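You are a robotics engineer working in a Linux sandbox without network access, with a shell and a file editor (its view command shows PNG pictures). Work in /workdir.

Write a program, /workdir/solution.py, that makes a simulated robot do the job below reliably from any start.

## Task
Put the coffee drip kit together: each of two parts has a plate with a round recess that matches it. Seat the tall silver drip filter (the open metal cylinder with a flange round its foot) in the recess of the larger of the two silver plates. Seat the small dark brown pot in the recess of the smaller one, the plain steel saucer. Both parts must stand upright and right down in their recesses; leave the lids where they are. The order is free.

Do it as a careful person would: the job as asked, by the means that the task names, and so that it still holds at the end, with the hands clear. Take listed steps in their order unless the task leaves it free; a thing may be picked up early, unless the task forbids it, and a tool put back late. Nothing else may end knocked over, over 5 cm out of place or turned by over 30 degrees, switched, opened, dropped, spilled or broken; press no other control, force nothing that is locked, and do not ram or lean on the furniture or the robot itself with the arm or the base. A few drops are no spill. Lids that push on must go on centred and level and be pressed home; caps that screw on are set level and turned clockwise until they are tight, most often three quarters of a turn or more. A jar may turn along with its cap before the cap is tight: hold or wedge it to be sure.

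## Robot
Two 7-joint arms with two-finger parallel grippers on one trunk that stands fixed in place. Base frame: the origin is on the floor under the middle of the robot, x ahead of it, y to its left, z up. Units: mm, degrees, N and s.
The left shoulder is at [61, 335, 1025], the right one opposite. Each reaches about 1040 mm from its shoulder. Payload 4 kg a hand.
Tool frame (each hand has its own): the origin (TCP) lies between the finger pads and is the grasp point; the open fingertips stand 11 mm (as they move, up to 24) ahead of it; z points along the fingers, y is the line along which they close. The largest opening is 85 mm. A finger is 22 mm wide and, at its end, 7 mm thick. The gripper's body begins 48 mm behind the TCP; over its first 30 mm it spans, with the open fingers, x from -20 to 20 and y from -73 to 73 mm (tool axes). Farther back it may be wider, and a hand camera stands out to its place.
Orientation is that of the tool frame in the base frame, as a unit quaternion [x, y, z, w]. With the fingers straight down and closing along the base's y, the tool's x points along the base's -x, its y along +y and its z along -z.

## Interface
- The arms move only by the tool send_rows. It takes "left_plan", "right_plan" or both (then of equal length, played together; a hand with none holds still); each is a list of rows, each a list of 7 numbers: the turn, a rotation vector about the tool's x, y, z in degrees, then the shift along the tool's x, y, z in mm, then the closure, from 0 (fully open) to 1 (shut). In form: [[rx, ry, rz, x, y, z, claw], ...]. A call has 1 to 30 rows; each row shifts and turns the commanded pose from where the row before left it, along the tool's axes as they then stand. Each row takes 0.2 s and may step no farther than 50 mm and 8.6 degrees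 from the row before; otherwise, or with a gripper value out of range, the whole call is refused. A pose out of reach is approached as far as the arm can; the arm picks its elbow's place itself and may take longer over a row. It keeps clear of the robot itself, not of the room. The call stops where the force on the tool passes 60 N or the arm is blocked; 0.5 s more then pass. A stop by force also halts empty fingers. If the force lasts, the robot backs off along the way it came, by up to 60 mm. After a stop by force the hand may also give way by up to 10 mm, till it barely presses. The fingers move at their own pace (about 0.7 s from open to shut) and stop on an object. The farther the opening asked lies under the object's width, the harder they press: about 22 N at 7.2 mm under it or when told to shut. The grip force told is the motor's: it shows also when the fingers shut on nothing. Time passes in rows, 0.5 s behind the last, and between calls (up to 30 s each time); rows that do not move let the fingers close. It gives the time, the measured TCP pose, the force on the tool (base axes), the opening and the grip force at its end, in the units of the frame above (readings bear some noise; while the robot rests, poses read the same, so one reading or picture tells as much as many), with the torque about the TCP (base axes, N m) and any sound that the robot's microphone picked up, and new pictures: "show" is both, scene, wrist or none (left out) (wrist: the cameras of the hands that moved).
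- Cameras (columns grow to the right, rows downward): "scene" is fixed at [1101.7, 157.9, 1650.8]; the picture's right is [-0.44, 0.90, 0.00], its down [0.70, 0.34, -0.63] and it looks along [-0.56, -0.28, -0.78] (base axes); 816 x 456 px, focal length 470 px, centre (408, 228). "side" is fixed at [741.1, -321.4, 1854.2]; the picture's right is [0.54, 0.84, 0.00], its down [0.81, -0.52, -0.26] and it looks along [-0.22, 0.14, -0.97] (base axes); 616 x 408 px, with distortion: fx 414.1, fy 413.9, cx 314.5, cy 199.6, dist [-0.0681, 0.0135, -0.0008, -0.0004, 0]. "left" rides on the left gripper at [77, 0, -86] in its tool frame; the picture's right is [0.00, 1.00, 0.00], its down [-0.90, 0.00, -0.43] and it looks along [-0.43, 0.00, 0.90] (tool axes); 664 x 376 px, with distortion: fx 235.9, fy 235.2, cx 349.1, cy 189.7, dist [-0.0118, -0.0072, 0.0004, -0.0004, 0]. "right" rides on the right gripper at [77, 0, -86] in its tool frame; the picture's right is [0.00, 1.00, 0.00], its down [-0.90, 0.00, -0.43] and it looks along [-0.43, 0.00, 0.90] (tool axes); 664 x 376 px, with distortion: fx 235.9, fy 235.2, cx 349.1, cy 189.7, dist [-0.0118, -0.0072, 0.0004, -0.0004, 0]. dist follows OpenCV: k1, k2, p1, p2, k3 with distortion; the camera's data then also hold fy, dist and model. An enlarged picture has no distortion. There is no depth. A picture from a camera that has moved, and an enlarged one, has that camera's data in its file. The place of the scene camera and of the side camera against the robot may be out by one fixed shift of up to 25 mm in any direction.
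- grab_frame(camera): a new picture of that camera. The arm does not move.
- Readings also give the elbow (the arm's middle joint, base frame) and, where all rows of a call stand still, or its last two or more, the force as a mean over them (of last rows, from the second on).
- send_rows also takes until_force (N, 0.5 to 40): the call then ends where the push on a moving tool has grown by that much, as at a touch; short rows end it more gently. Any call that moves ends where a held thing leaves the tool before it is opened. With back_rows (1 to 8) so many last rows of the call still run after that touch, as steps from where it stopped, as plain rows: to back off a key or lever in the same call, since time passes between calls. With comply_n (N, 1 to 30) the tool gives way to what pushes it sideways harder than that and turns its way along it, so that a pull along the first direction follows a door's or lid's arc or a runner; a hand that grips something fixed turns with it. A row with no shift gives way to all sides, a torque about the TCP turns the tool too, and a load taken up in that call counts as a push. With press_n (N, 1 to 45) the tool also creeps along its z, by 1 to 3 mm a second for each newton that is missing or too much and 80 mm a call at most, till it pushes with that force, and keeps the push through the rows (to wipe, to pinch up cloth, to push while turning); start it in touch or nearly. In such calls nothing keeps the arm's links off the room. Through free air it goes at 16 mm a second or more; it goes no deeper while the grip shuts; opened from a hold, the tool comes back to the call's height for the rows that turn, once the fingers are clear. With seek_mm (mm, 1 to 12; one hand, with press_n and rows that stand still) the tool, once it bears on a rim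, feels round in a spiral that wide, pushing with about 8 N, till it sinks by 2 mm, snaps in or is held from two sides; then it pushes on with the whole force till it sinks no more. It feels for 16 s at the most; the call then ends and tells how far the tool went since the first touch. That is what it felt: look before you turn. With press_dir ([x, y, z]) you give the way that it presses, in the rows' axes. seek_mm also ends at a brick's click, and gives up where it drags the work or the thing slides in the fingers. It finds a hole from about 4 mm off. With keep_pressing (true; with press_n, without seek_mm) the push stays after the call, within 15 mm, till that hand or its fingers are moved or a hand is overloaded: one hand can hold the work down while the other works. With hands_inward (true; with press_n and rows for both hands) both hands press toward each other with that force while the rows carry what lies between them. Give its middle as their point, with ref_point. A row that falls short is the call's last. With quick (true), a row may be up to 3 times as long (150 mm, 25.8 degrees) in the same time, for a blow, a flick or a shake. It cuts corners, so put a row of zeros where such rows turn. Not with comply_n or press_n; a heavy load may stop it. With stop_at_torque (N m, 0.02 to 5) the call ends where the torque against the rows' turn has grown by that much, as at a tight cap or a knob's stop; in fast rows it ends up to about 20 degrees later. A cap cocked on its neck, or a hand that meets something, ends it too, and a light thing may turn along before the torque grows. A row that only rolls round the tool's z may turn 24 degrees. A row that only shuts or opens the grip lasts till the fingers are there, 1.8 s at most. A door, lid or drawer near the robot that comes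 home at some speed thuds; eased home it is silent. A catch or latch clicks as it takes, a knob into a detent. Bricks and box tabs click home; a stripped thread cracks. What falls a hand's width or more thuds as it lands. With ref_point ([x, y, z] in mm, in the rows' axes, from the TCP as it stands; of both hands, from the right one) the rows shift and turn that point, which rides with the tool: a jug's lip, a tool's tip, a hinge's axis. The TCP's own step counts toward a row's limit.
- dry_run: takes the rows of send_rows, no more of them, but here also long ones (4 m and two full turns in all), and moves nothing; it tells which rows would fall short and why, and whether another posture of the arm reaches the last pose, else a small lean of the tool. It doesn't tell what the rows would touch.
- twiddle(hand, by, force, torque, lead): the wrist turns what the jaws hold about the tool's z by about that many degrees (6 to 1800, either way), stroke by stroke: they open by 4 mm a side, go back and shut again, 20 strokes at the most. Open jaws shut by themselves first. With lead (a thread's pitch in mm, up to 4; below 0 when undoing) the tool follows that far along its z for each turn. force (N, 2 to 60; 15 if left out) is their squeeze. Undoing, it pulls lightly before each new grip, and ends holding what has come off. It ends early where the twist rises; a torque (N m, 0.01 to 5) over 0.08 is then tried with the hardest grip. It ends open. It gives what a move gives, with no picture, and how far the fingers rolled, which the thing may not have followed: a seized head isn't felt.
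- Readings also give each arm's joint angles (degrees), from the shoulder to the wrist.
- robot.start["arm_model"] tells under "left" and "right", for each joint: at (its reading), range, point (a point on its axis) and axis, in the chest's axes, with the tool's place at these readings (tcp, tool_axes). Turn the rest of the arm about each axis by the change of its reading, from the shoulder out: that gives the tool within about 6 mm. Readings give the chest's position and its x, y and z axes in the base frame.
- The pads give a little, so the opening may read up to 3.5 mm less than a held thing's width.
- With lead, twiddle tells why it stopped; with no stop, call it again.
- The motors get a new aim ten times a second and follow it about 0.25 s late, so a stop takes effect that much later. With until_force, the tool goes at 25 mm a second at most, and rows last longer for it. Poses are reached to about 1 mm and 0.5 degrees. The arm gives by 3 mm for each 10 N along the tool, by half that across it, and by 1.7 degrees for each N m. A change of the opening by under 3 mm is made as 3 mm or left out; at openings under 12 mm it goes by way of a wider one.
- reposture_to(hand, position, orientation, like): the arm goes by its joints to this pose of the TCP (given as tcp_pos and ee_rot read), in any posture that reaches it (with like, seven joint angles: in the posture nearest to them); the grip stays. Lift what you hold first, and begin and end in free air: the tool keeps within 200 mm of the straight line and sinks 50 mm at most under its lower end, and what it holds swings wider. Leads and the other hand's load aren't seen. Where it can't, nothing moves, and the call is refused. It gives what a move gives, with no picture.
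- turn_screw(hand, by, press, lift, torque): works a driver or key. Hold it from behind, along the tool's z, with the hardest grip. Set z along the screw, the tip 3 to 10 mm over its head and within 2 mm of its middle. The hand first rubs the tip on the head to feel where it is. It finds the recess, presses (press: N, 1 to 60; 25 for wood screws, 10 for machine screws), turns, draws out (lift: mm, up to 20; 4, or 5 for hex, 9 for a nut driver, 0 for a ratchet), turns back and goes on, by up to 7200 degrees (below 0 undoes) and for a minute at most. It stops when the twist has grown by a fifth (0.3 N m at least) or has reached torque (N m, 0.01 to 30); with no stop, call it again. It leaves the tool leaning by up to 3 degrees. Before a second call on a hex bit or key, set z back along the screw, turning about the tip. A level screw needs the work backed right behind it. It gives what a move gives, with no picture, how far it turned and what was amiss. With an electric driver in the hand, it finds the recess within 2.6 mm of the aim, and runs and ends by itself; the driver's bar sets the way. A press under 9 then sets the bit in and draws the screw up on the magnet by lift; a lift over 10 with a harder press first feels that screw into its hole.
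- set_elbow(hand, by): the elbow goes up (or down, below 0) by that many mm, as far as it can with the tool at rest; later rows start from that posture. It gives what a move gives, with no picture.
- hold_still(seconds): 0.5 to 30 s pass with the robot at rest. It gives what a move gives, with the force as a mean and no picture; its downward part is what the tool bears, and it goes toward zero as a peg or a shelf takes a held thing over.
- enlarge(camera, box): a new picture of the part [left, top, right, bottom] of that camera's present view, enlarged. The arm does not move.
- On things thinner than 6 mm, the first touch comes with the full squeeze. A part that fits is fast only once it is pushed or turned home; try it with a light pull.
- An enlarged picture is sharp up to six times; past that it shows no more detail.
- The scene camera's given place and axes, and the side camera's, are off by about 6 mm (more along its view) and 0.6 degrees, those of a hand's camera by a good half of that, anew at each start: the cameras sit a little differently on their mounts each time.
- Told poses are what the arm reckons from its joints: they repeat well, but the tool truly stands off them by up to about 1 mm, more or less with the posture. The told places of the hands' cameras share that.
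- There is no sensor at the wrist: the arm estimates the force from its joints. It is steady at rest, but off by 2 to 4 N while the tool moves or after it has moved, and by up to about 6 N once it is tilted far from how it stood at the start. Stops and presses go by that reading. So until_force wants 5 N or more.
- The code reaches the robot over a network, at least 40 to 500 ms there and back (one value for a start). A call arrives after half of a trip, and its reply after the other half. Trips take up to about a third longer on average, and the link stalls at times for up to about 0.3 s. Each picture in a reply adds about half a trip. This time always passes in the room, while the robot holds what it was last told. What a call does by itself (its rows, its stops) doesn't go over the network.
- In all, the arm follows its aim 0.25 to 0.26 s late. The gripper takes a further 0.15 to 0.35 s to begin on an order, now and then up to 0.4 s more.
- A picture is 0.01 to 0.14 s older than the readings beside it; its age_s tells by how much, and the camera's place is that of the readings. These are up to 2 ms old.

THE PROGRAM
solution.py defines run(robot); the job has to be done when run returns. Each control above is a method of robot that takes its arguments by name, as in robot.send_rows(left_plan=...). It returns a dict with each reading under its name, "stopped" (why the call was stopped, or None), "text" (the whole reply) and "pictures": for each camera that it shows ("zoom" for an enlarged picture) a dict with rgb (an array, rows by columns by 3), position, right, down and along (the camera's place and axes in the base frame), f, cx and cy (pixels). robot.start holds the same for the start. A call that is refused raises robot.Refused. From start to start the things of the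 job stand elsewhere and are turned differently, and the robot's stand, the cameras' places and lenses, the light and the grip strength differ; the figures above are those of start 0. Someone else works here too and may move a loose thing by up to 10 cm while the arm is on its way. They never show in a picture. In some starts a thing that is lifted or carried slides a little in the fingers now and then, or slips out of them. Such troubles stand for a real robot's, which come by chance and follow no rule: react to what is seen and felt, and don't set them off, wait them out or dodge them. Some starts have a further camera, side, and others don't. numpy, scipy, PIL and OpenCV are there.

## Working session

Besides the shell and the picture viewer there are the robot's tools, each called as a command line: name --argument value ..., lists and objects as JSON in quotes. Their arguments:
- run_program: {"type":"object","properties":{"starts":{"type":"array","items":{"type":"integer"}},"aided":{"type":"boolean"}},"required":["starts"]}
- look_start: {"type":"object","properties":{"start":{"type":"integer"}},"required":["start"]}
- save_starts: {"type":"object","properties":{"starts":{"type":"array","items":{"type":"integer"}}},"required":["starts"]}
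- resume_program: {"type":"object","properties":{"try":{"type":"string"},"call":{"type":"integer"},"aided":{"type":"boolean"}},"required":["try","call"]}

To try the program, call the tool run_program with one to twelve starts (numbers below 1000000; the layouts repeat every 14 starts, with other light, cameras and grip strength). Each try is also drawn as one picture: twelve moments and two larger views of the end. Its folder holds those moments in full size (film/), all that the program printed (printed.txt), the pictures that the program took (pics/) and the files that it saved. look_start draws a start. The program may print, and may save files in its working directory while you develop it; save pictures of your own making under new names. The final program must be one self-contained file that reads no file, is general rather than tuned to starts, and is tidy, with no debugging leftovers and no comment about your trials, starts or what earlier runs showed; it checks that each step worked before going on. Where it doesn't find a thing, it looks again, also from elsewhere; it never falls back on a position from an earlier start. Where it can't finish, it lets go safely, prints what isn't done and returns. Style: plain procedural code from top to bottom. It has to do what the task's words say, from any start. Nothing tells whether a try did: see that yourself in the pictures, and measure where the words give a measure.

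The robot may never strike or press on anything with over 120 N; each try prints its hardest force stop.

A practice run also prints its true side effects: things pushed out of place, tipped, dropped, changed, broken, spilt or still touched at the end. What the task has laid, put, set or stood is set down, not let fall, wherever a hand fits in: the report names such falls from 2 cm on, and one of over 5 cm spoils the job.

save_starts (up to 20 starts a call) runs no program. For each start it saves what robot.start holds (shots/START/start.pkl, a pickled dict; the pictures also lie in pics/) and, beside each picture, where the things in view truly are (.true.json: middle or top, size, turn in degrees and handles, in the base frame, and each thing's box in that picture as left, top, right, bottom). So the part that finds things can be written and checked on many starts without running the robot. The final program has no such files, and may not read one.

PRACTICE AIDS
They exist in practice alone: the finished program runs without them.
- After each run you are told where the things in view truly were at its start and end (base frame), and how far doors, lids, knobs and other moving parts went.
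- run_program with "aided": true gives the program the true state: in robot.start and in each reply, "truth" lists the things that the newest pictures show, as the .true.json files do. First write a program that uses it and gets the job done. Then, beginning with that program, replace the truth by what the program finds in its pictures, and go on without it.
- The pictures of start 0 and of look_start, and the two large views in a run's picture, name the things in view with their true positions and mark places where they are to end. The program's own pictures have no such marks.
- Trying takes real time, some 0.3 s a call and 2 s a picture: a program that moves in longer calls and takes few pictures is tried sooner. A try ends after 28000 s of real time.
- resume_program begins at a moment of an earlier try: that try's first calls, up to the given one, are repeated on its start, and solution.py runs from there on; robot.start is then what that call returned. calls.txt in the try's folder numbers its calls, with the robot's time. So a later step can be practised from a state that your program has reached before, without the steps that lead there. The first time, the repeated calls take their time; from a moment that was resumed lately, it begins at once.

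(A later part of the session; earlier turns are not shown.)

```bash
cd /workdir; cat dev/mk.sh; cat dev/p1_head.py dev/p2_see.py
```

```text
#!/bin/sh
cd /workdir
if [ "$1" = final ]; then cat dev/p1_head.py dev/p2_see.py dev/p3_move.py dev/p4_job.py > solution.py
else cat dev/p1_head.py dev/p2_see.py dev/p3_move.py dev/p4_job.py dev/p9_log.py $2 > solution.py; fi
python3 -c "import ast;ast.parse(open('/workdir/solution.py').read())"
"""Seat the pot in the steel saucer and the drip filter in the large plate.

Every thing of the job has a round rim of known size, so one picture gives its
place in space.  A part is pinched by its wall, carried low over the bench,
centred over its plate by the hand camera and set down by feel.
"""
import math

import cv2
import numpy as np
from scipy.ndimage import gaussian_filter1d, map_coordinates, maximum_filter1d, median_filter
from scipy.optimize import least_squares, minimize
from scipy.spatial.transform import Rotation

UP = np.array([0.0, 0.0, 1.0])
BENCH = 760.0                                    # height of the bench top
AREA = ((520.0, 1060.0), (-600.0, 600.0))        # the part of the bench that is searched
RECESS = 4.0                                     # depth of a plate's floor under its rim
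CARRY = 19.0                                     # height of a carried part's foot over the bench
OPEN, AJAR, SHUT = 0.0, 0.58, 1.0                # closures of the gripper
SHOULDERS = {"left": np.array([61.0, 335.0, 1025.0]), "right": np.array([61.0, -335.0, 1025.0])}
HAND_LENGTH = 310.0                              # from the wrist joint to the TCP
CAMERA = np.array([77.0, 0.0, -86.0])            # a hand camera in the tool frame

# radius, height: the middle line of the rim; bead: half the rim's thickness; foot: radius at the bottom;
# pinch: greatest depth of the TCP under the rim; taper: degrees by which the pads roll to lie on the wall;
# play: how far off a plate's middle the foot may stand
SHAPES = {
    "pot": {"radius": 39.9, "height": 51.0, "bead": 1.0, "foot": 37.0, "pinch": 10.0, "taper": 4.0, "play": 4.0},
    "filter": {"radius": 51.2, "height": 87.0, "bead": 1.3, "foot": 57.0, "pinch": 16.0, "taper": 2.0, "play": 3.0},
    "saucer": {"radius": 53.9, "height": 8.0, "bead": 1.0},
    "plate": {"radius": 67.7, "height": 8.0, "bead": 1.0},
}
PLATE_OF = {"pot": "saucer", "filter": "plate"}

# Edges of an open finger pad in the tool frame: two ends, and a step toward the brighter side
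PAD_EDGES = (
    ((11, 43.7, 5), (11, 43.7, -24), (0, 1, 0)),
    ((11, 49.0, -2), (11, 49.0, -24), (0, -1, 0)),
    ((11, 44.4, -26.7), (11, 48.4, -26.7), (0, 0, 1)),
    ((7, 42.6, 11), (-7, 42.6, 11), (0, -1, 0)),
    ((-11, 42.6, 6), (-11, 42.6, -24), (0, -1, 0)),
)


# ---------------------------------------------------------------- pictures

def unit(v):
    return v / np.linalg.norm(v, axis=-1, keepdims=True)


def gap(a, b):
    """Distance between two points as seen from above."""
    return float(np.linalg.norm((np.asarray(a) - b)[:2]))


def lean(thing):
    """Degrees by which a thing is off upright."""
    return math.degrees(math.acos(min(1.0, thing["axis"][2])))


def foot_of(kind, thing):
    return thing["centre"] - SHAPES[kind]["height"] * thing["axis"]


def project(view, points):
    """Column and row of points in a picture; (-1, -1) for those far outside its field."""
    d = points - view["position"]
    depth = np.maximum(d @ view["along"], 1e-3)
    u, v = d @ view["right"] / depth, d @ view["down"] / depth
    k1, k2, p1, p2, _ = view.get("dist", (0, 0, 0, 0, 0))
    r2 = u * u + v * v
    gain = 1 + k1 * r2 + k2 * r2 * r2
    u, v = u * gain + 2 * p1 * u * v + p2 * (r2 + 2 * u * u), v * gain + p1 * (r2 + 2 * v * v) + 2 * p2 * u * v
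    pixels = np.stack([view["cx"] + view["f"] * u, view["cy"] + view.get("fy", view["f"]) * v], -1) - 0.5
    return np.where((r2 < 3.2)[..., None], pixels, -1.0)


def sample(image, pixels):
    return map_coordinates(image, [pixels[..., 1], pixels[..., 0]], order=1, mode="nearest")


def visible(view, points, blockers=()):
    """Which points are in the picture, behind neither the gripper nor one of the given parts."""
    pixels = project(view, points)
    rows, columns = view["rgb"].shape[:2]
    seen = np.all((pixels > 3) & (pixels < (columns - 4, rows - 4)), -1)
    if "tool" in view:
        position, axes = view["tool"]
        eye, rays = (view["position"] - position) @ axes, (points - view["position"]) @ axes
        cut = eye + rays * ((11 - eye[0]) / np.minimum(rays[..., :1], -1e-6))
        y, z = np.abs(cut[..., 1]), cut[..., 2]
        half = view["opening"] / 2
        tip = 24 - 13 * (max(half, 0) / 42.5) ** 2.5
        outer = np.where(z > tip - 37, 14, 33 + 0.8 * np.maximum(0, tip - 43 - z))
        seen &= ~((z < tip + 2) & (y > 0.75 * half - 4) & (y < half + outer)) & (z > -44)
    for kind, thing in blockers:
        shape, rays = SHAPES[kind], view["position"] - points
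        for share in np.linspace(0, 1, 9):
            middle = thing["centre"] - share * shape["height"] * thing["axis"]
            along = (middle - points) @ thing["axis"] / (rays @ thing["axis"])
            off = np.linalg.norm(points + along[..., None] * rays - middle, axis=-1)
            radius = shape["foot"] if share == 1 else shape["radius"] + shape["bead"] - 4 * share
            seen &= (off > radius + 2.5) | (along < -0.05)
    return seen


def contrast_image(view, kind):
    """The mix of colours in which this kind of thing stands out bright against wood."""
    rgb = view["rgb"].astype(np.float32)
    return 0.6 * rgb[..., 0] - rgb[..., 1] if kind == "pot" else rgb[..., 2]


def circle(centre, axis, radius, count=120):
    first = unit(np.cross([0.0, 1.0, 0.0], axis))
    angles = np.linspace(0, 2 * np.pi, count, endpoint=False)[:, None]
    return centre + radius * (np.cos(angles) * first + np.sin(angles) * np.cross(axis, first))


def camera_shift(view):
    """How far a hand camera truly sits from its told place (tool axes), from the open pads in its picture."""
    position, axes = view["tool"]
    points, steps = [], []
    for start, end, step in PAD_EDGES:
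        for mirror in ((1, 1, 1), (1, -1, 1)):
            points.append(np.linspace(start, end, 8) * mirror)
            steps.append(np.tile(np.multiply(step, mirror), (8, 1)))
    points, steps = position + np.concatenate(points) @ axes.T, np.concatenate(steps) @ axes.T
    grey = np.log(view["rgb"].astype(np.float32).mean(-1) + 10)
    frame = np.array([view["right"], view["down"], view["along"]])

    def match(shifts, image, width):
        moved = points - shifts[..., None, :] @ frame
        rise = sample(image, project(view, moved + width * steps)) - sample(image, project(view, moved - width * steps))
        return np.tanh(rise / 0.5).mean(-1)

    across = np.arange(-11.0, 11.1, 1.0)
    grid = np.stack(np.meshgrid(across, across, np.arange(-22.0, 22.1, 2.0)), -1).reshape(-1, 3)
    best = grid[np.argmax(match(grid, cv2.GaussianBlur(grey, (0, 0), 1.2), 1.0))]
    sharp = cv2.GaussianBlur(grey, (0, 0), 0.7)
    fit = minimize(lambda s: -match(s, sharp, 0.4), best, method="Nelder-Mead",
                   options={"initial_simplex": best + np.vstack([np.zeros(3), 0.6 * np.eye(3)]), "xatol": 0.02})
    return fit.x @ frame @ axes, float(match(fit.x, sharp, 1.0))


def ramp(value, low, high):
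    return np.clip((value - low) / (high - low), 0, 1)


def disc(radius):
    return cv2.getStructuringElement(cv2.MORPH_ELLIPSE, (2 * radius + 1, 2 * radius + 1))


def candidates(view, kind, blockers=()):
    """Places in a picture that look like the rim of this kind of thing, the likeliest first."""
    shape, cell = SHAPES[kind], 2.0
    x, y = np.meshgrid(np.arange(AREA[0][0] - 70, AREA[0][1] + 70, cell),
                       np.arange(AREA[1][0] - 70, AREA[1][1] + 70, cell), indexing="ij")
    plane = np.stack([x, y, np.full_like(x, BENCH + shape["height"])], -1)
    seen = visible(view, plane, blockers).astype(np.float32)
    pixels = project(view, plane).astype(np.float32)
    smooth = cv2.GaussianBlur(view["rgb"].astype(np.float32), (0, 0), 0.7)
    red, green, blue = cv2.split(cv2.remap(smooth, pixels[..., 0], pixels[..., 1], cv2.INTER_LINEAR))
    span = np.arange(-45, 46) * cell
    dx, dy = np.meshgrid(span, span, indexing="ij")
    distance = np.hypot(dx, dy) + 1e-6

    def ring_sum(image, kernel):
        return cv2.filter2D(image * seen, -1, kernel.astype(np.float32), borderType=cv2.BORDER_CONSTANT)

    def band_mean(image, inner, outer):
        band = (distance >= inner) & (distance <= outer)
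        return ring_sum(image, band) / (ring_sum(np.ones_like(seen), band) + 1)

    def falling_edge(image, radius):
        gx, gy = np.gradient(cv2.GaussianBlur(image, (0, 0), 0.7))
        size = np.hypot(gx, gy) + 0.04
        ring = np.exp(-0.5 * ((distance - radius) / 1.2) ** 2)
        ring /= ring.sum()
        outward = ring_sum(gx / size, ring * dx / distance) + ring_sum(gy / size, ring * dy / distance)
        return -outward / np.maximum(ring_sum(np.ones_like(seen), ring), 0.55)

    radius, light = shape["radius"], np.log(blue + 10)
    if kind == "pot":
        # Its inner wall is much darker than its flat lid, which has the same colour.
        redness, shade = np.log((red + 8) / (green + 8)), 1 / (green + 8) ** 2
        darker = np.log(np.maximum(band_mean(shade, 0, radius - 2), 1e-9)) / 2
        darker += band_mean(np.log(green + 8), radius + 4, radius + 24)
        redder = band_mean(redness, radius - 10, radius - 2) - band_mean(redness, radius + 6, radius + 16)
        score = falling_edge(redness, radius + 1) * ramp(darker, 0.72, 1.05) * ramp(redder, 0, 0.25)
    elif kind == "filter":
        score = (falling_edge(light, radius + 2.2) - falling_edge(light, radius - 2.2)) / 2
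    else:
        # A plate is bright all over, while the filter's lid has a dark knob.
        brighter = band_mean(light, 0, radius - 5) - band_mean(light, radius + 4, radius + 9)
        spots = cv2.morphologyEx(cv2.GaussianBlur(light, (0, 0), 1.0), cv2.MORPH_BLACKHAT, disc(7))
        knob = cv2.dilate(spots * cv2.erode(seen, disc(2)), disc(18))
        score = falling_edge(light, radius + 1.5) * ramp(brighter, 0, 0.7) * ramp(knob, 0.65, 0.3)
    score[(x < AREA[0][0]) | (x > AREA[0][1]) | (y < AREA[1][0]) | (y > AREA[1][1])] = 0
    found = []
    for _ in range(3):
        best = np.unravel_index(np.argmax(score), score.shape)
        if score[best] < 0.25:
            break
        found.append({"centre": plane[best], "axis": UP, "score": float(score[best])})
        score[np.hypot(x - x[best], y - y[best]) < 30] = 0
    return found


def trace_rim(view, kind, image, thing, reach, blockers):
    """Follow the rim's edge within reach (mm) of where it is expected, on 120 spokes."""
    shape, step = SHAPES[kind], 0.2
    points = circle(thing["centre"], thing["axis"], shape["radius"])
    pixels = project(view, points)
    tangent = np.roll(pixels, -1, 0) - np.roll(pixels, 1, 0) + 1e-9
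    normal = unit(np.stack([-tangent[:, 1], tangent[:, 0]], -1))
    normal *= np.sign(np.sum(normal * (pixels - pixels.mean(0))))
    scale = view["f"] / np.maximum((points - view["position"]) @ view["along"], 1.0)
    seen = visible(view, points, blockers)
    half = round((1.6 * reach + 6) / step)
    offsets = np.arange(-half, half + 1) * step
    spokes = pixels[:, None] + normal[:, None] * (scale[:, None] * offsets)[..., None]
    blur = max(0.3, 0.7 / scale.mean()) / step
    level = sample(view["rgb"][..., 1].astype(np.float32), spokes).mean() + 15
    fall = -gaussian_filter1d(sample(image, spokes), blur, axis=1, order=1) * blur * 2.5 / level
    bead = round(shape["bead"] / step)
    response = np.roll(fall, -bead, 1)
    if kind == "filter":
        response = (response - np.roll(fall, bead, 1)) / 2
    strong = 0.1 if kind == "pot" else 0.4

    shifts = np.linspace(-reach, reach, 2 * math.ceil(reach) + 1)
    grid = np.stack(np.meshgrid(0.6 * shifts, shifts, shifts), -1).reshape(-1, 3)
    angles = np.linspace(0, 2 * np.pi, len(points), endpoint=False)
    curves = half + np.round(grid @ [np.ones_like(angles), np.cos(angles), np.sin(angles)] / step).astype(int)
    curves = np.clip(curves, 10, 2 * half - 10)
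    spoke = np.arange(len(points))
    votes = maximum_filter1d(np.tanh(response / strong), 5, axis=1) * seen[:, None]
    window = curves[np.argmax(votes[spoke, curves].sum(1))][:, None] + np.arange(-7, 8)
    peak = window[spoke, np.argmax(response[spoke[:, None], window], 1)]
    before, top, after = (response[spoke, peak + k] for k in (-1, 0, 1))
    good = seen & (top > 0.25 * strong) & (top >= before) & (top >= after)
    offset = offsets[peak] + 0.5 * step * (before - after) / np.minimum(before - 2 * top + after, -1e-9)
    return pixels + normal * (scale * offset)[:, None], normal / scale[:, None], seen, good


def fit_rim(view, kind, guess, reach=8.0, blockers=(), known_height=False):
    """Centre and axis of a rim near the guess, with the share of it in view and the share of that which fits."""
    image, radius = contrast_image(view, kind), SHAPES[kind]["radius"]
    start = np.append(guess["centre"], guess["axis"][:2] / guess["axis"][2])
    stiff_lean = 3.0 if kind in PLATE_OF else 1e4
    stiffness = np.array([0.2, 0.2, 100.0] if known_height else [0.01, 0.01, 0.01])
    stiffness = np.append(stiffness, [stiff_lean, stiff_lean])

    def thing_at(p):
        return {"centre": p[:3].copy(), "axis": unit(np.array([p[3], p[4], 1.0]))}

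    def misses(p):
        thing = thing_at(p)
        return np.sum((project(view, circle(thing["centre"], thing["axis"], radius)) - edge) * normal, 1)

    p = start
    for within in (reach, 3.0, 1.0, 0.5):
        edge, normal, seen, good = trace_rim(view, kind, image, thing_at(p), within, blockers)
        if good.sum() < 12:
            return dict(thing_at(start), seen=float(seen.mean()), support=0.0)
        p = least_squares(lambda q: np.append(soften(misses(q)[good]), (q - start) * stiffness), p,
                          x_scale=[1, 1, 1, 0.02, 0.02], max_nfev=20).x
    fits = good & (np.abs(misses(p)) < 0.5 + 0.3 * np.linalg.norm(normal, axis=1))
    return dict(thing_at(p), seen=float(seen.mean()), support=float(fits.sum() / seen.sum()))


def soften(misses):
    """Residuals with the far ones weighed down."""
    return np.sign(misses) * 0.4 * np.sqrt(np.log1p((misses / 0.4) ** 2))


def handle_direction(view, pot):
    """Unit vector from the pot's axis toward its wire handle, a narrow bright streak beside the rim."""
    image = np.log(view["rgb"][..., 2].astype(np.float32) + 10)
    middle = pot["centre"] - 7 * pot["axis"]
    rings = np.array([circle(middle, pot["axis"], radius, 180) for radius in np.arange(46.0, 66.0, 2.0)])
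    values = sample(image, project(view, rings))
    streaks = (values - median_filter(values, size=(1, 17), mode="wrap")) * visible(view, rings)
    strength = gaussian_filter1d(np.abs(streaks).mean(0), 1.0, mode="wrap")
    return unit((rings[0, np.argmax(strength)] - middle) * (1, 1, 0))
```

```bash
cd /workdir; cat dev/p3_move.py dev/p4_job.py dev/p9_log.py
```

```text
# ---------------------------------------------------------------- the arms

def tool_pose(job):
    hand = job["hand"]
    return np.array(job["now"][hand + "_tcp_pos"], float), Rotation.from_quat(job["now"][hand + "_ee_rot"]).as_matrix()


def opening(job):
    return job["now"][job["hand"] + "_grip_width"]


def turned(axis, degrees):
    return Rotation.from_rotvec(np.radians(degrees) * axis).as_matrix()


def levelling(axis):
    """The smallest rotation that stands this axis upright."""
    return Rotation.align_vectors([UP], [axis])[0].as_matrix()


def outward(hand, point):
    """Level direction from a shoulder toward a point."""
    return unit((point - SHOULDERS[hand]) * (1, 1, 0))


def hand_axes(ahead, tilt):
    """Fingers down, leaning ahead by tilt degrees, with the camera on the far side."""
    right = np.cross(ahead, UP)
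    return turned(right, tilt) @ np.column_stack([ahead, right, -UP])


def stretch(hand, position, axes):
    """Distance from the shoulder to the wrist in this pose; the arm is straight at 734 mm."""
    return np.linalg.norm(position - HAND_LENGTH * axes[:, 2] - SHOULDERS[hand])


def move(job, position, axes, claw, step=45.0, **options):
    """Go straight to a pose, step mm a row; tell whether the hand got there."""
    start, now = tool_pose(job)
    turn = Rotation.from_matrix(now.T @ axes).as_rotvec()
    count = max(1, math.ceil(np.linalg.norm(position - start) / step),
                math.ceil(np.degrees(np.linalg.norm(turn)) / min(8.0, 1 + step / 5)))
    rows = []
    for _ in range(count):
        rows.append([*np.degrees(turn / count).tolist(), *((position - start) @ now / count).tolist(), claw])
        now = now @ Rotation.from_rotvec(turn / count).as_matrix()
    for first in range(0, count, 30):
        job["now"] = job["robot"].send_rows(**{job["hand"] + "_plan": rows[first:first + 30]}, **options)
        if job["now"]["stopped"]:
            break
    return np.linalg.norm(tool_pose(job)[0] - position) < 4


def grip(job, claw):
    job["now"] = job["robot"].send_rows(**{job["hand"] + "_plan": [[0, 0, 0, 0, 0, 0, claw]] * 3})


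def rise(job, claw):
    """Go straight up until the fingers are clear of everything in the work area."""
    position, axes = tool_pose(job)
    height = BENCH + 145 - position[2]
    if height > 0:
        back = max(0.0, stretch(job["hand"], position + height * UP, axes) - 725)
        move(job, position + height * UP - back * outward(job["hand"], position), axes, claw, step=25)


def park(job):
    """Bring the hand high up before its shoulder, with the elbow raised and the wrist untwisted."""
    hand = job["hand"]
    position, axes = SHOULDERS[hand] + (500, 0, 35), hand_axes(np.array([1.0, 0.0, 0.0]), 20)
    try:
        job["now"] = job["robot"].reposture_to(
            hand=hand, position=position.tolist(), orientation=Rotation.from_matrix(axes).as_quat().tolist(),
            like=[0, 15, 0, 90, 0, 55, 0])
    except job["robot"].Refused:
        move(job, position, axes, OPEN)


def retire(job):
    """Take the working hand, which is empty, away from the bench."""
    if job["hand"]:
        rise(job, AJAR)
        position, axes = tool_pose(job)
        move(job, position + (1040 - position[2]) * UP - 120 * outward(job["hand"], position), axes, OPEN)
        park(job)
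        job["hand"] = None


def choose_hand(job, points):
    """Work with the hand that reaches these points best, and take the other one away."""
    def effort(hand):
        return max(gap(point, SHOULDERS[hand]) for point in points) - (40 if hand == job["hand"] else 0)

    hand = min(SHOULDERS, key=effort)
    if hand != job["hand"]:
        retire(job)
        job["hand"] = hand


# ---------------------------------------------------------------- looking

def hand_view(job, picture):
    """A hand camera's picture with the tool's pose and the camera's true place."""
    position, axes = tool_pose(job)
    shift = job["shift"].get(job["hand"], np.zeros(3))
    return dict(picture, position=picture["position"] + axes @ shift, tool=(position, axes), opening=opening(job))


def look(job):
    return hand_view(job, job["robot"].grab_frame(camera=job["hand"])["pictures"][job["hand"]])


def look_closer(job, view, points):
    """An enlarged picture of the part of the present view that holds these points."""
    pixels = project(view, points)
    rows, columns = view["rgb"].shape[:2]
    box = np.clip([*(pixels.min(0) - 8), *(pixels.max(0) + 8)], 0, (columns, rows, columns, rows))
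    reply = job["robot"].enlarge(camera=job["hand"], box=box.astype(int).tolist())
    return hand_view(job, reply["pictures"]["zoom"])


def look_from_above(job, point, height=270.0):
    """Hold the open hand's camera over the bench, a little short of the point, and take a picture."""
    hand = job["hand"]
    ahead = outward(hand, point)
    eye = np.array([point[0], point[1], BENCH + height])
    for tilt, back in [(tilt, 60) for tilt in range(20, 50, 2)] + [(50, back) for back in range(60, 600, 10)]:
        axes = hand_axes(ahead, tilt)
        position = eye - back * ahead - axes @ CAMERA
        if stretch(hand, position, axes) < 700:
            break
    rise(job, AJAR)
    if not move(job, position, axes, OPEN):
        park(job)
        move(job, position, axes, OPEN)
    view = look(job)
    if hand not in job["shift"]:
        shift, match = camera_shift(view)
        if match > 0.45:
            job["shift"][hand] = shift
            view["position"] = view["position"] + view["tool"][1] @ shift
    return view


def blockers_of(job, kind):
    return [(part, job["known"][part]) for part in PLATE_OF if part != kind and part in job["sure"]]


def stands_on_bench(kind, thing):
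    """Whether a fit is good and puts the rim at a height that the thing can have."""
    above = thing["centre"][2] - BENCH - SHAPES[kind]["height"]
    fits = thing["seen"] > 0.25 and thing["support"] > 0.7
    return fits and lean(thing) < 22 and -6 < above < (18 if kind in PLATE_OF else 6)


def search(job, view, kind, near=None):
    """The thing in a hand camera's picture: at the place given, or else wherever it shows."""
    blockers = blockers_of(job, kind)
    for guess in ([near] if near else []) + candidates(view, kind, blockers):
        thing = fit_rim(view, kind, guess, 10, blockers)
        if thing["seen"] < 0.6 and kind not in PLATE_OF:
            thing = fit_rim(view, kind, guess, 10, blockers, known_height=True)
        if stands_on_bench(kind, thing):
            return thing
    return None


def guesses(job, kind):
    """Places to look for a thing: where it last was, what the fixed cameras show, what a sweep of the hands shows."""
    if kind in job["known"]:
        yield job["known"][kind]
    retire(job)
    for camera in ("scene", "side"):
        if camera in job["robot"].start["pictures"]:
            yield from candidates(job["robot"].grab_frame(camera=camera)["pictures"][camera], kind)
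    for y in (350.0, 100.0, -100.0, -350.0):
        for x in (680.0, 850.0):
            choose_hand(job, [(x, y, BENCH)])
            yield from candidates(look_from_above(job, np.array([x, y, BENCH]), 380), kind)


def locate(job, kind, partner):
    """Measure a thing from close above, with the hand that also suits its partner; tell whether it was found."""
    known = job["known"]
    for guess in guesses(job, kind):
        for _ in range(3):
            choose_hand(job, [guess["centre"]] + ([known[partner]["centre"]] if partner in known else []))
            view = look_from_above(job, guess["centre"])
            thing = search(job, view, kind, guess if kind in job["sure"] and guess is known[kind] else None)
            if thing is None:
                break
            if gap(thing["centre"], guess["centre"]) < 40:
                view = look_closer(job, view, circle(thing["centre"], UP, SHAPES[kind]["radius"] + 28))
                partly_hidden = thing["seen"] < 0.6 and kind not in PLATE_OF
                thing = fit_rim(view, kind, thing, 3, blockers_of(job, kind), known_height=partly_hidden)
                if stands_on_bench(kind, thing):
                    if kind == "pot":
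                        thing["handle"] = handle_direction(view, thing)
                    known[kind] = thing
                    job["sure"].add(kind)
                    return True
            guess = thing
    known.pop(kind, None)
    job["sure"].discard(kind)
    return False


# ---------------------------------------------------------------- handling a part

def pinch_pose(hand, part, centre, side, tilt):
    """Pose with the pads on both faces of an upright part's right (side 1) or left (side -1) wall."""
    shape = SHAPES[part]
    across = side * (shape["radius"] - 3 - 0.0015 * tilt ** 2)
    ahead = outward(hand, centre + across * np.cross(outward(hand, centre), UP))
    depth = min(shape["pinch"], 20.5 - 0.26 * tilt)
    position = centre + across * np.cross(ahead, UP) - 2.5 * ahead - depth * UP
    return position, turned(ahead, side * shape["taper"]) @ hand_axes(ahead, tilt)


def plan_pinch(job, part):
    """The pinch with the steepest fingers that reaches both the part and its plate."""
    hand, thing, plate = job["hand"], job["known"][part], job["known"][PLATE_OF[part]]
    centre, seat = thing["centre"], plate["centre"] + SHAPES[part]["height"] * UP
    right = np.cross(outward(hand, centre), UP)

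    def merit(side):
        """Best on the side toward the plate, which keeps that in view; never at the handle or the other part."""
        value = 1.0 if side * right @ (seat - centre) > 0 else 0.0
        if "handle" in thing and side * right @ thing["handle"] > math.cos(math.radians(42)):
            value -= 10
        for _, other in blockers_of(job, part):
            if other["centre"][2] > centre[2]:
                value -= 3 * any(gap(p + 60 * side * right, other["centre"]) < 110 for p in (centre, seat))
        return value

    side = max((1, -1), key=merit)
    slope = levelling(thing["axis"]).T if lean(thing) > 3 else np.eye(3)
    for tilt in range(15, 61):
        position, axes = pinch_pose(hand, part, centre, side, tilt)
        position, axes = centre + slope @ (position - centre), slope @ axes
        need = max(stretch(hand, position + 55 * UP, axes), stretch(hand, *pinch_pose(hand, part, seat, side, tilt)))
        if need < np.interp(tilt, (25, 42), (690, 726)):
            return position, axes
    return None


def in_tool(job, thing):
    position, axes = tool_pose(job)
    return (thing["centre"] - position) @ axes, thing["axis"] @ axes


def see_held(job, part, hold):
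    """Look at the pinched part; hold is where it last sat in the tool frame. None if it is no longer there."""
    position, axes = tool_pose(job)
    job["known"][part] = expected = {"centre": position + axes @ hold[0], "axis": axes @ hold[1]}
    view = look(job)
    thing = fit_rim(view, part, expected, 14)
    if opening(job) < 1.5 or thing["seen"] < 0.3 or thing["support"] < 0.65:
        return view, None
    job["known"][part] = thing
    return view, thing


def pose_for(job, part, foot):
    """Pose of the hand that has the held part upright with its foot at this point."""
    thing, (position, axes) = job["known"][part], tool_pose(job)
    turn = levelling(thing["axis"])
    arm = position - foot_of(part, thing)
    if gap(foot, foot_of(part, thing)) > 15:
        ahead, wanted = np.cross(UP, turn @ axes[:, 1]), outward(job["hand"], foot + arm)
        turn = turned(UP, math.degrees(math.atan2(np.cross(ahead, wanted)[2], ahead @ wanted))) @ turn
    return foot + turn @ arm, turn @ axes


def carry_height(job, part, goal):
    """Height for the foot on its way to the goal: low, unless the other part stands in the way."""
    start = foot_of(part, job["known"][part])
    for kind, other in blockers_of(job, part):
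        nearest = min(gap(point, other["centre"]) for point in np.linspace(start, goal, 40))
        if nearest < min(125, gap(start, other["centre"]) - 5, gap(goal, other["centre"]) - 5):
            return other["centre"][2] + 20
    return BENCH + CARRY


def carry(job, part, goal):
    """Bring the held part, upright and just clear of the plates, over the goal."""
    start, height = foot_of(part, job["known"][part]), carry_height(job, part, goal)
    way = [(*goal[:2], height)]
    if height > BENCH + CARRY:
        way = [(*start[:2], height)] + way + [(*goal[:2], BENCH + CARRY)]
    elif start[2] < height - 4 and gap(start, goal) > 3:
        way = [(*start[:2], height)] + way
    for pose in [pose_for(job, part, np.array(point)) for point in way]:
        if not move(job, *pose, SHUT, step=18):
            return False
    return True


def lower(job, position, axes):
    """Go down slowly, and no farther than to a light touch."""
    move(job, position, axes, SHUT, step=2.5, until_force=6)


def let_go(job):
    grip(job, AJAR)
    job["holding"] = False
    rise(job, AJAR)


def put_down(job):
    """Set whatever the fingers hold down on what lies under it, and open them."""
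    if opening(job) > 1.5:
        position, axes = tool_pose(job)
        lower(job, position - (position[2] - job["pinch_height"] + 8) * UP, axes)
    let_go(job)


def pick_up(job, part):
    """Pinch the part and lift it; give its place in the tool frame, or None with the hand empty."""
    thing, pinch = job["known"][part], plan_pinch(job, part)
    if pinch is None:
        return None
    position, axes = pinch
    if not move(job, position + 55 * UP, axes, AJAR, step=35):
        return None
    again = fit_rim(look(job), part, thing)
    if again["support"] < 0.65 or gap(again["centre"], thing["centre"]) > 4:
        return None
    if not move(job, position, axes, AJAR, step=5, until_force=10):
        return None
    hold = in_tool(job, thing)
    job["holding"], job["pinch_height"] = True, position[2]
    grip(job, SHUT)
    _, thing = see_held(job, part, hold)
    if thing is None or opening(job) > 18:
        let_go(job)
        return None
    hold = in_tool(job, thing)
    move(job, position + (BENCH + CARRY - foot_of(part, thing)[2]) * UP, axes, SHUT, step=6)
    return hold


def follow_plate(job, view, kind):
    """Check in a picture that a plate still lies where it did, and note where it went if not."""
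    plate = job["known"][kind]
    again = fit_rim(view, kind, plate, 4, blockers_of(job, kind), known_height=True)
    if again["seen"] < 0.12 or (again["support"] > 0.6 and gap(again["centre"], plate["centre"]) < 1.5):
        return True
    again = search(job, view, kind, again if again["support"] > 0.6 else None)
    if again:
        job["known"][kind] = again
    return again is not None


def set_in(job, part, first_hold):
    """Carry the held part to its plate and seat it, looking before every step. The hand ends empty."""
    kind, hold, home = PLATE_OF[part], first_hold, foot_of(part, job["known"][part])
    clear = SHAPES[kind]["radius"] + SHAPES[part]["foot"] + 8
    for _ in range(12):
        view, thing = see_held(job, part, hold)
        if thing is None:
            put_down(job)
            return
        hold = in_tool(job, thing)
        slid = np.linalg.norm(hold[0] - first_hold[0]) > 15 or hold[1] @ first_hold[1] < math.cos(math.radians(14))
        if not follow_plate(job, view, kind):
            break
        floor, foot = job["known"][kind]["centre"] - RECESS * UP, foot_of(part, thing)
        off = gap(foot, floor)
        if off < 0.7 * SHAPES[part]["play"] and foot[2] < floor[2] + 2.5 and lean(thing) < 3:
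            let_go(job)
            return
        if slid:
            put_down(job)
            return
        if off < 3 and foot[2] > floor[2] + 7 and lean(thing) < 2:
            lower(job, *pose_for(job, part, floor - 1.5 * UP))
            continue
        goal = floor + unit((foot - floor) * (1, 1, 0)) * clear if off > clear + 25 else floor
        if stretch(job["hand"], *pose_for(job, part, floor)) > 731:
            break
        carry(job, part, goal)
    carry(job, part, home)
    put_down(job)


def is_seated(job, part):
    """Whether the part was last seen upright, in the middle of its plate and down on its floor."""
    thing, plate = job["known"][part], job["known"][PLATE_OF[part]]
    foot = foot_of(part, thing)
    down = foot[2] - (plate["centre"][2] - RECESS) < 3
    return down and lean(thing) < 2.5 and gap(foot, plate["centre"]) < SHAPES[part]["play"]


def seat(job, part):
    """Work on a part until it is seen seated. Give what is amiss (None if nothing) and whether it was handled."""
    kind, handled = PLATE_OF[part], False
    for tries_left in range(8, -1, -1):
        for thing, partner in ((part, kind), (kind, part)):
            if not locate(job, thing, partner):
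                return f"the {thing} was not found standing on the bench", handled
        if is_seated(job, part):
            return None, handled
        if tries_left:
            handled = True
            hold = pick_up(job, part)
            if hold:
                set_in(job, part, hold)
    return "it could not be taken and set in", handled


def run(robot):
    job = {"robot": robot, "now": robot.start, "hand": None, "holding": False, "shift": {}, "known": {}, "sure": set()}
    amiss = dict.fromkeys(PLATE_OF, "it was not worked on")
    try:
        for kind in SHAPES:
            for guess in candidates(robot.start["pictures"]["scene"], kind)[:1]:
                job["known"][kind] = guess
        for job["hand"] in SHOULDERS:
            park(job)
        job["hand"] = None
        # The last round only looks, so both parts are seen in place after all handling.
        for _ in range(3):
            busy = False
            for part in PLATE_OF:
                amiss[part], handled = seat(job, part)
                busy |= handled
            if not busy:
                break
    except robot.Refused as refusal:
        print(f"The robot refused a step: {refusal}")
        if job["holding"]:
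            put_down(job)
    retire(job)
    for part, kind in PLATE_OF.items():
        print(f"Not done: the {part} is not seated in the {kind}; {amiss[part]}." if amiss[part]
              else f"The {part} is seated in the {kind}.")


# ---- development logging
import pickle as _pk
_LOG=[]; _J={}
_NM={'pot':'small brown pot','filter':'coffee drip filter','saucer':'tin saucer','plate':'phin plate'}
def _truth(kind):
    for t in _J.get('truth') or []:
        if t['name']==_NM[kind]:
            c=np.array(t.get('centre',t.get('top')),float)
            if kind=='pot':
                a=math.radians(t['yaw']); c+=15*np.array([math.cos(a),math.sin(a),0])
            return c,t
    return None,None
class _Spy:
    def __init__(s,r): s._r=r; s.start=r.start; s.Refused=r.Refused; s.n=0
    def __getattr__(s,name):
        def call(**k):
            r=getattr(s._r,name)(**k); s.n+=1; _J['n']=s.n
            if r.get('truth'): _J['truth']=r['truth']
            if name in('send_rows','reposture_to'):
                h=k.get('hand') or ('left' if 'left_plan' in k else 'right')
                print('   #%d t=%.0f %s %s'%(s.n,r['clock'],name[:4],h),r[h+'_tcp_pos'],'w',r[h+'_grip_width'],'F',r[h+'_contact_force'],'q',[round(q) for q in r[h+'_joint angles']],(r['stopped'] or '')[:110], [l for l in r['text'].split('\n') if 'sound' in l or 'hear' in l] or '')
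            return r
        return call
def _wrap(name,after):
    f=globals()[name]
    def g(*a,**k):
        r=f(*a,**k); after(r,*a,**k); return r
    globals()[name]=g
def _fit(r,view,kind,guess,reach=8,blockers=(),known_height=False):
    c,t=_truth(kind); s=''
    if c is not None:
        mid=r['centre']-(SHAPES[kind]['height']/2-.5 if kind in PLATE_OF else 4)*r['axis']
        s='ERR %s true tilt %s'%((mid-c).round(1),t.get('tilt'))
    print('      fit #%s %s%s%s'%(_J.get('n'),kind,' zoom' if 'dist' not in view else '',' fixz' if known_height else ''),r['centre'].round(1),'lean %.1f'%lean(r),'foot',foot_of(kind,r).round(1) if kind in PLATE_OF else '','seen %.2f sup %.2f'%(r['seen'],r['support']),s)
    _LOG.append(dict(view=view,kind=kind,guess=guess,reach=reach,blockers=list(blockers),known_height=known_height,result=r,truth=_J.get('truth'),n=_J.get('n')))
_wrap('fit_rim',_fit)
_wrap('camera_shift',lambda r,v:print('      shift',r[0].round(1),'match %.2f'%r[1]))
_wrap('candidates',lambda r,v,k,b=():print('      cand',k,[(c['centre'][:2].tolist(),round(c['score'],2)) for c in r]))
def _h(r,v,p):
    c,t=_truth('pot'); print('      handle %.0f'%math.degrees(math.atan2(r[1],r[0])),'true',t and (t['yaw']+360)%360-180)
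_wrap('handle_direction',_h)
_wrap('plan_pinch',lambda r,j,p:print('PINCH',p,j['hand'],r and (r[0].round(1),'tilt %.0f'%math.degrees(math.acos(-r[1][2,2])))))
_wrap('is_seated',lambda r,j,p:print('SEATED?',p,r,'off %.1f lean %.1f dz %.1f'%(gap(foot_of(p,j['known'][p]),j['known'][PLATE_OF[p]]['centre']),lean(j['known'][p]),foot_of(p,j['known'][p])[2]-j['known'][PLATE_OF[p]]['centre'][2]+RECESS)))
_wrap('put_down',lambda r,j:print('PUT_DOWN'))
_wrap('let_go',lambda r,j:print('LET_GO'))
_wrap('pick_up',lambda r,j,p:print('PICK_UP',p,r is not None))
_run=run
def run(robot):
    _J.clear(); _LOG.clear(); _J['truth']=robot.start.get('truth')
    try: _run(_Spy(robot))
    finally: _pk.dump(_LOG,open('log.pkl','wb'))
```

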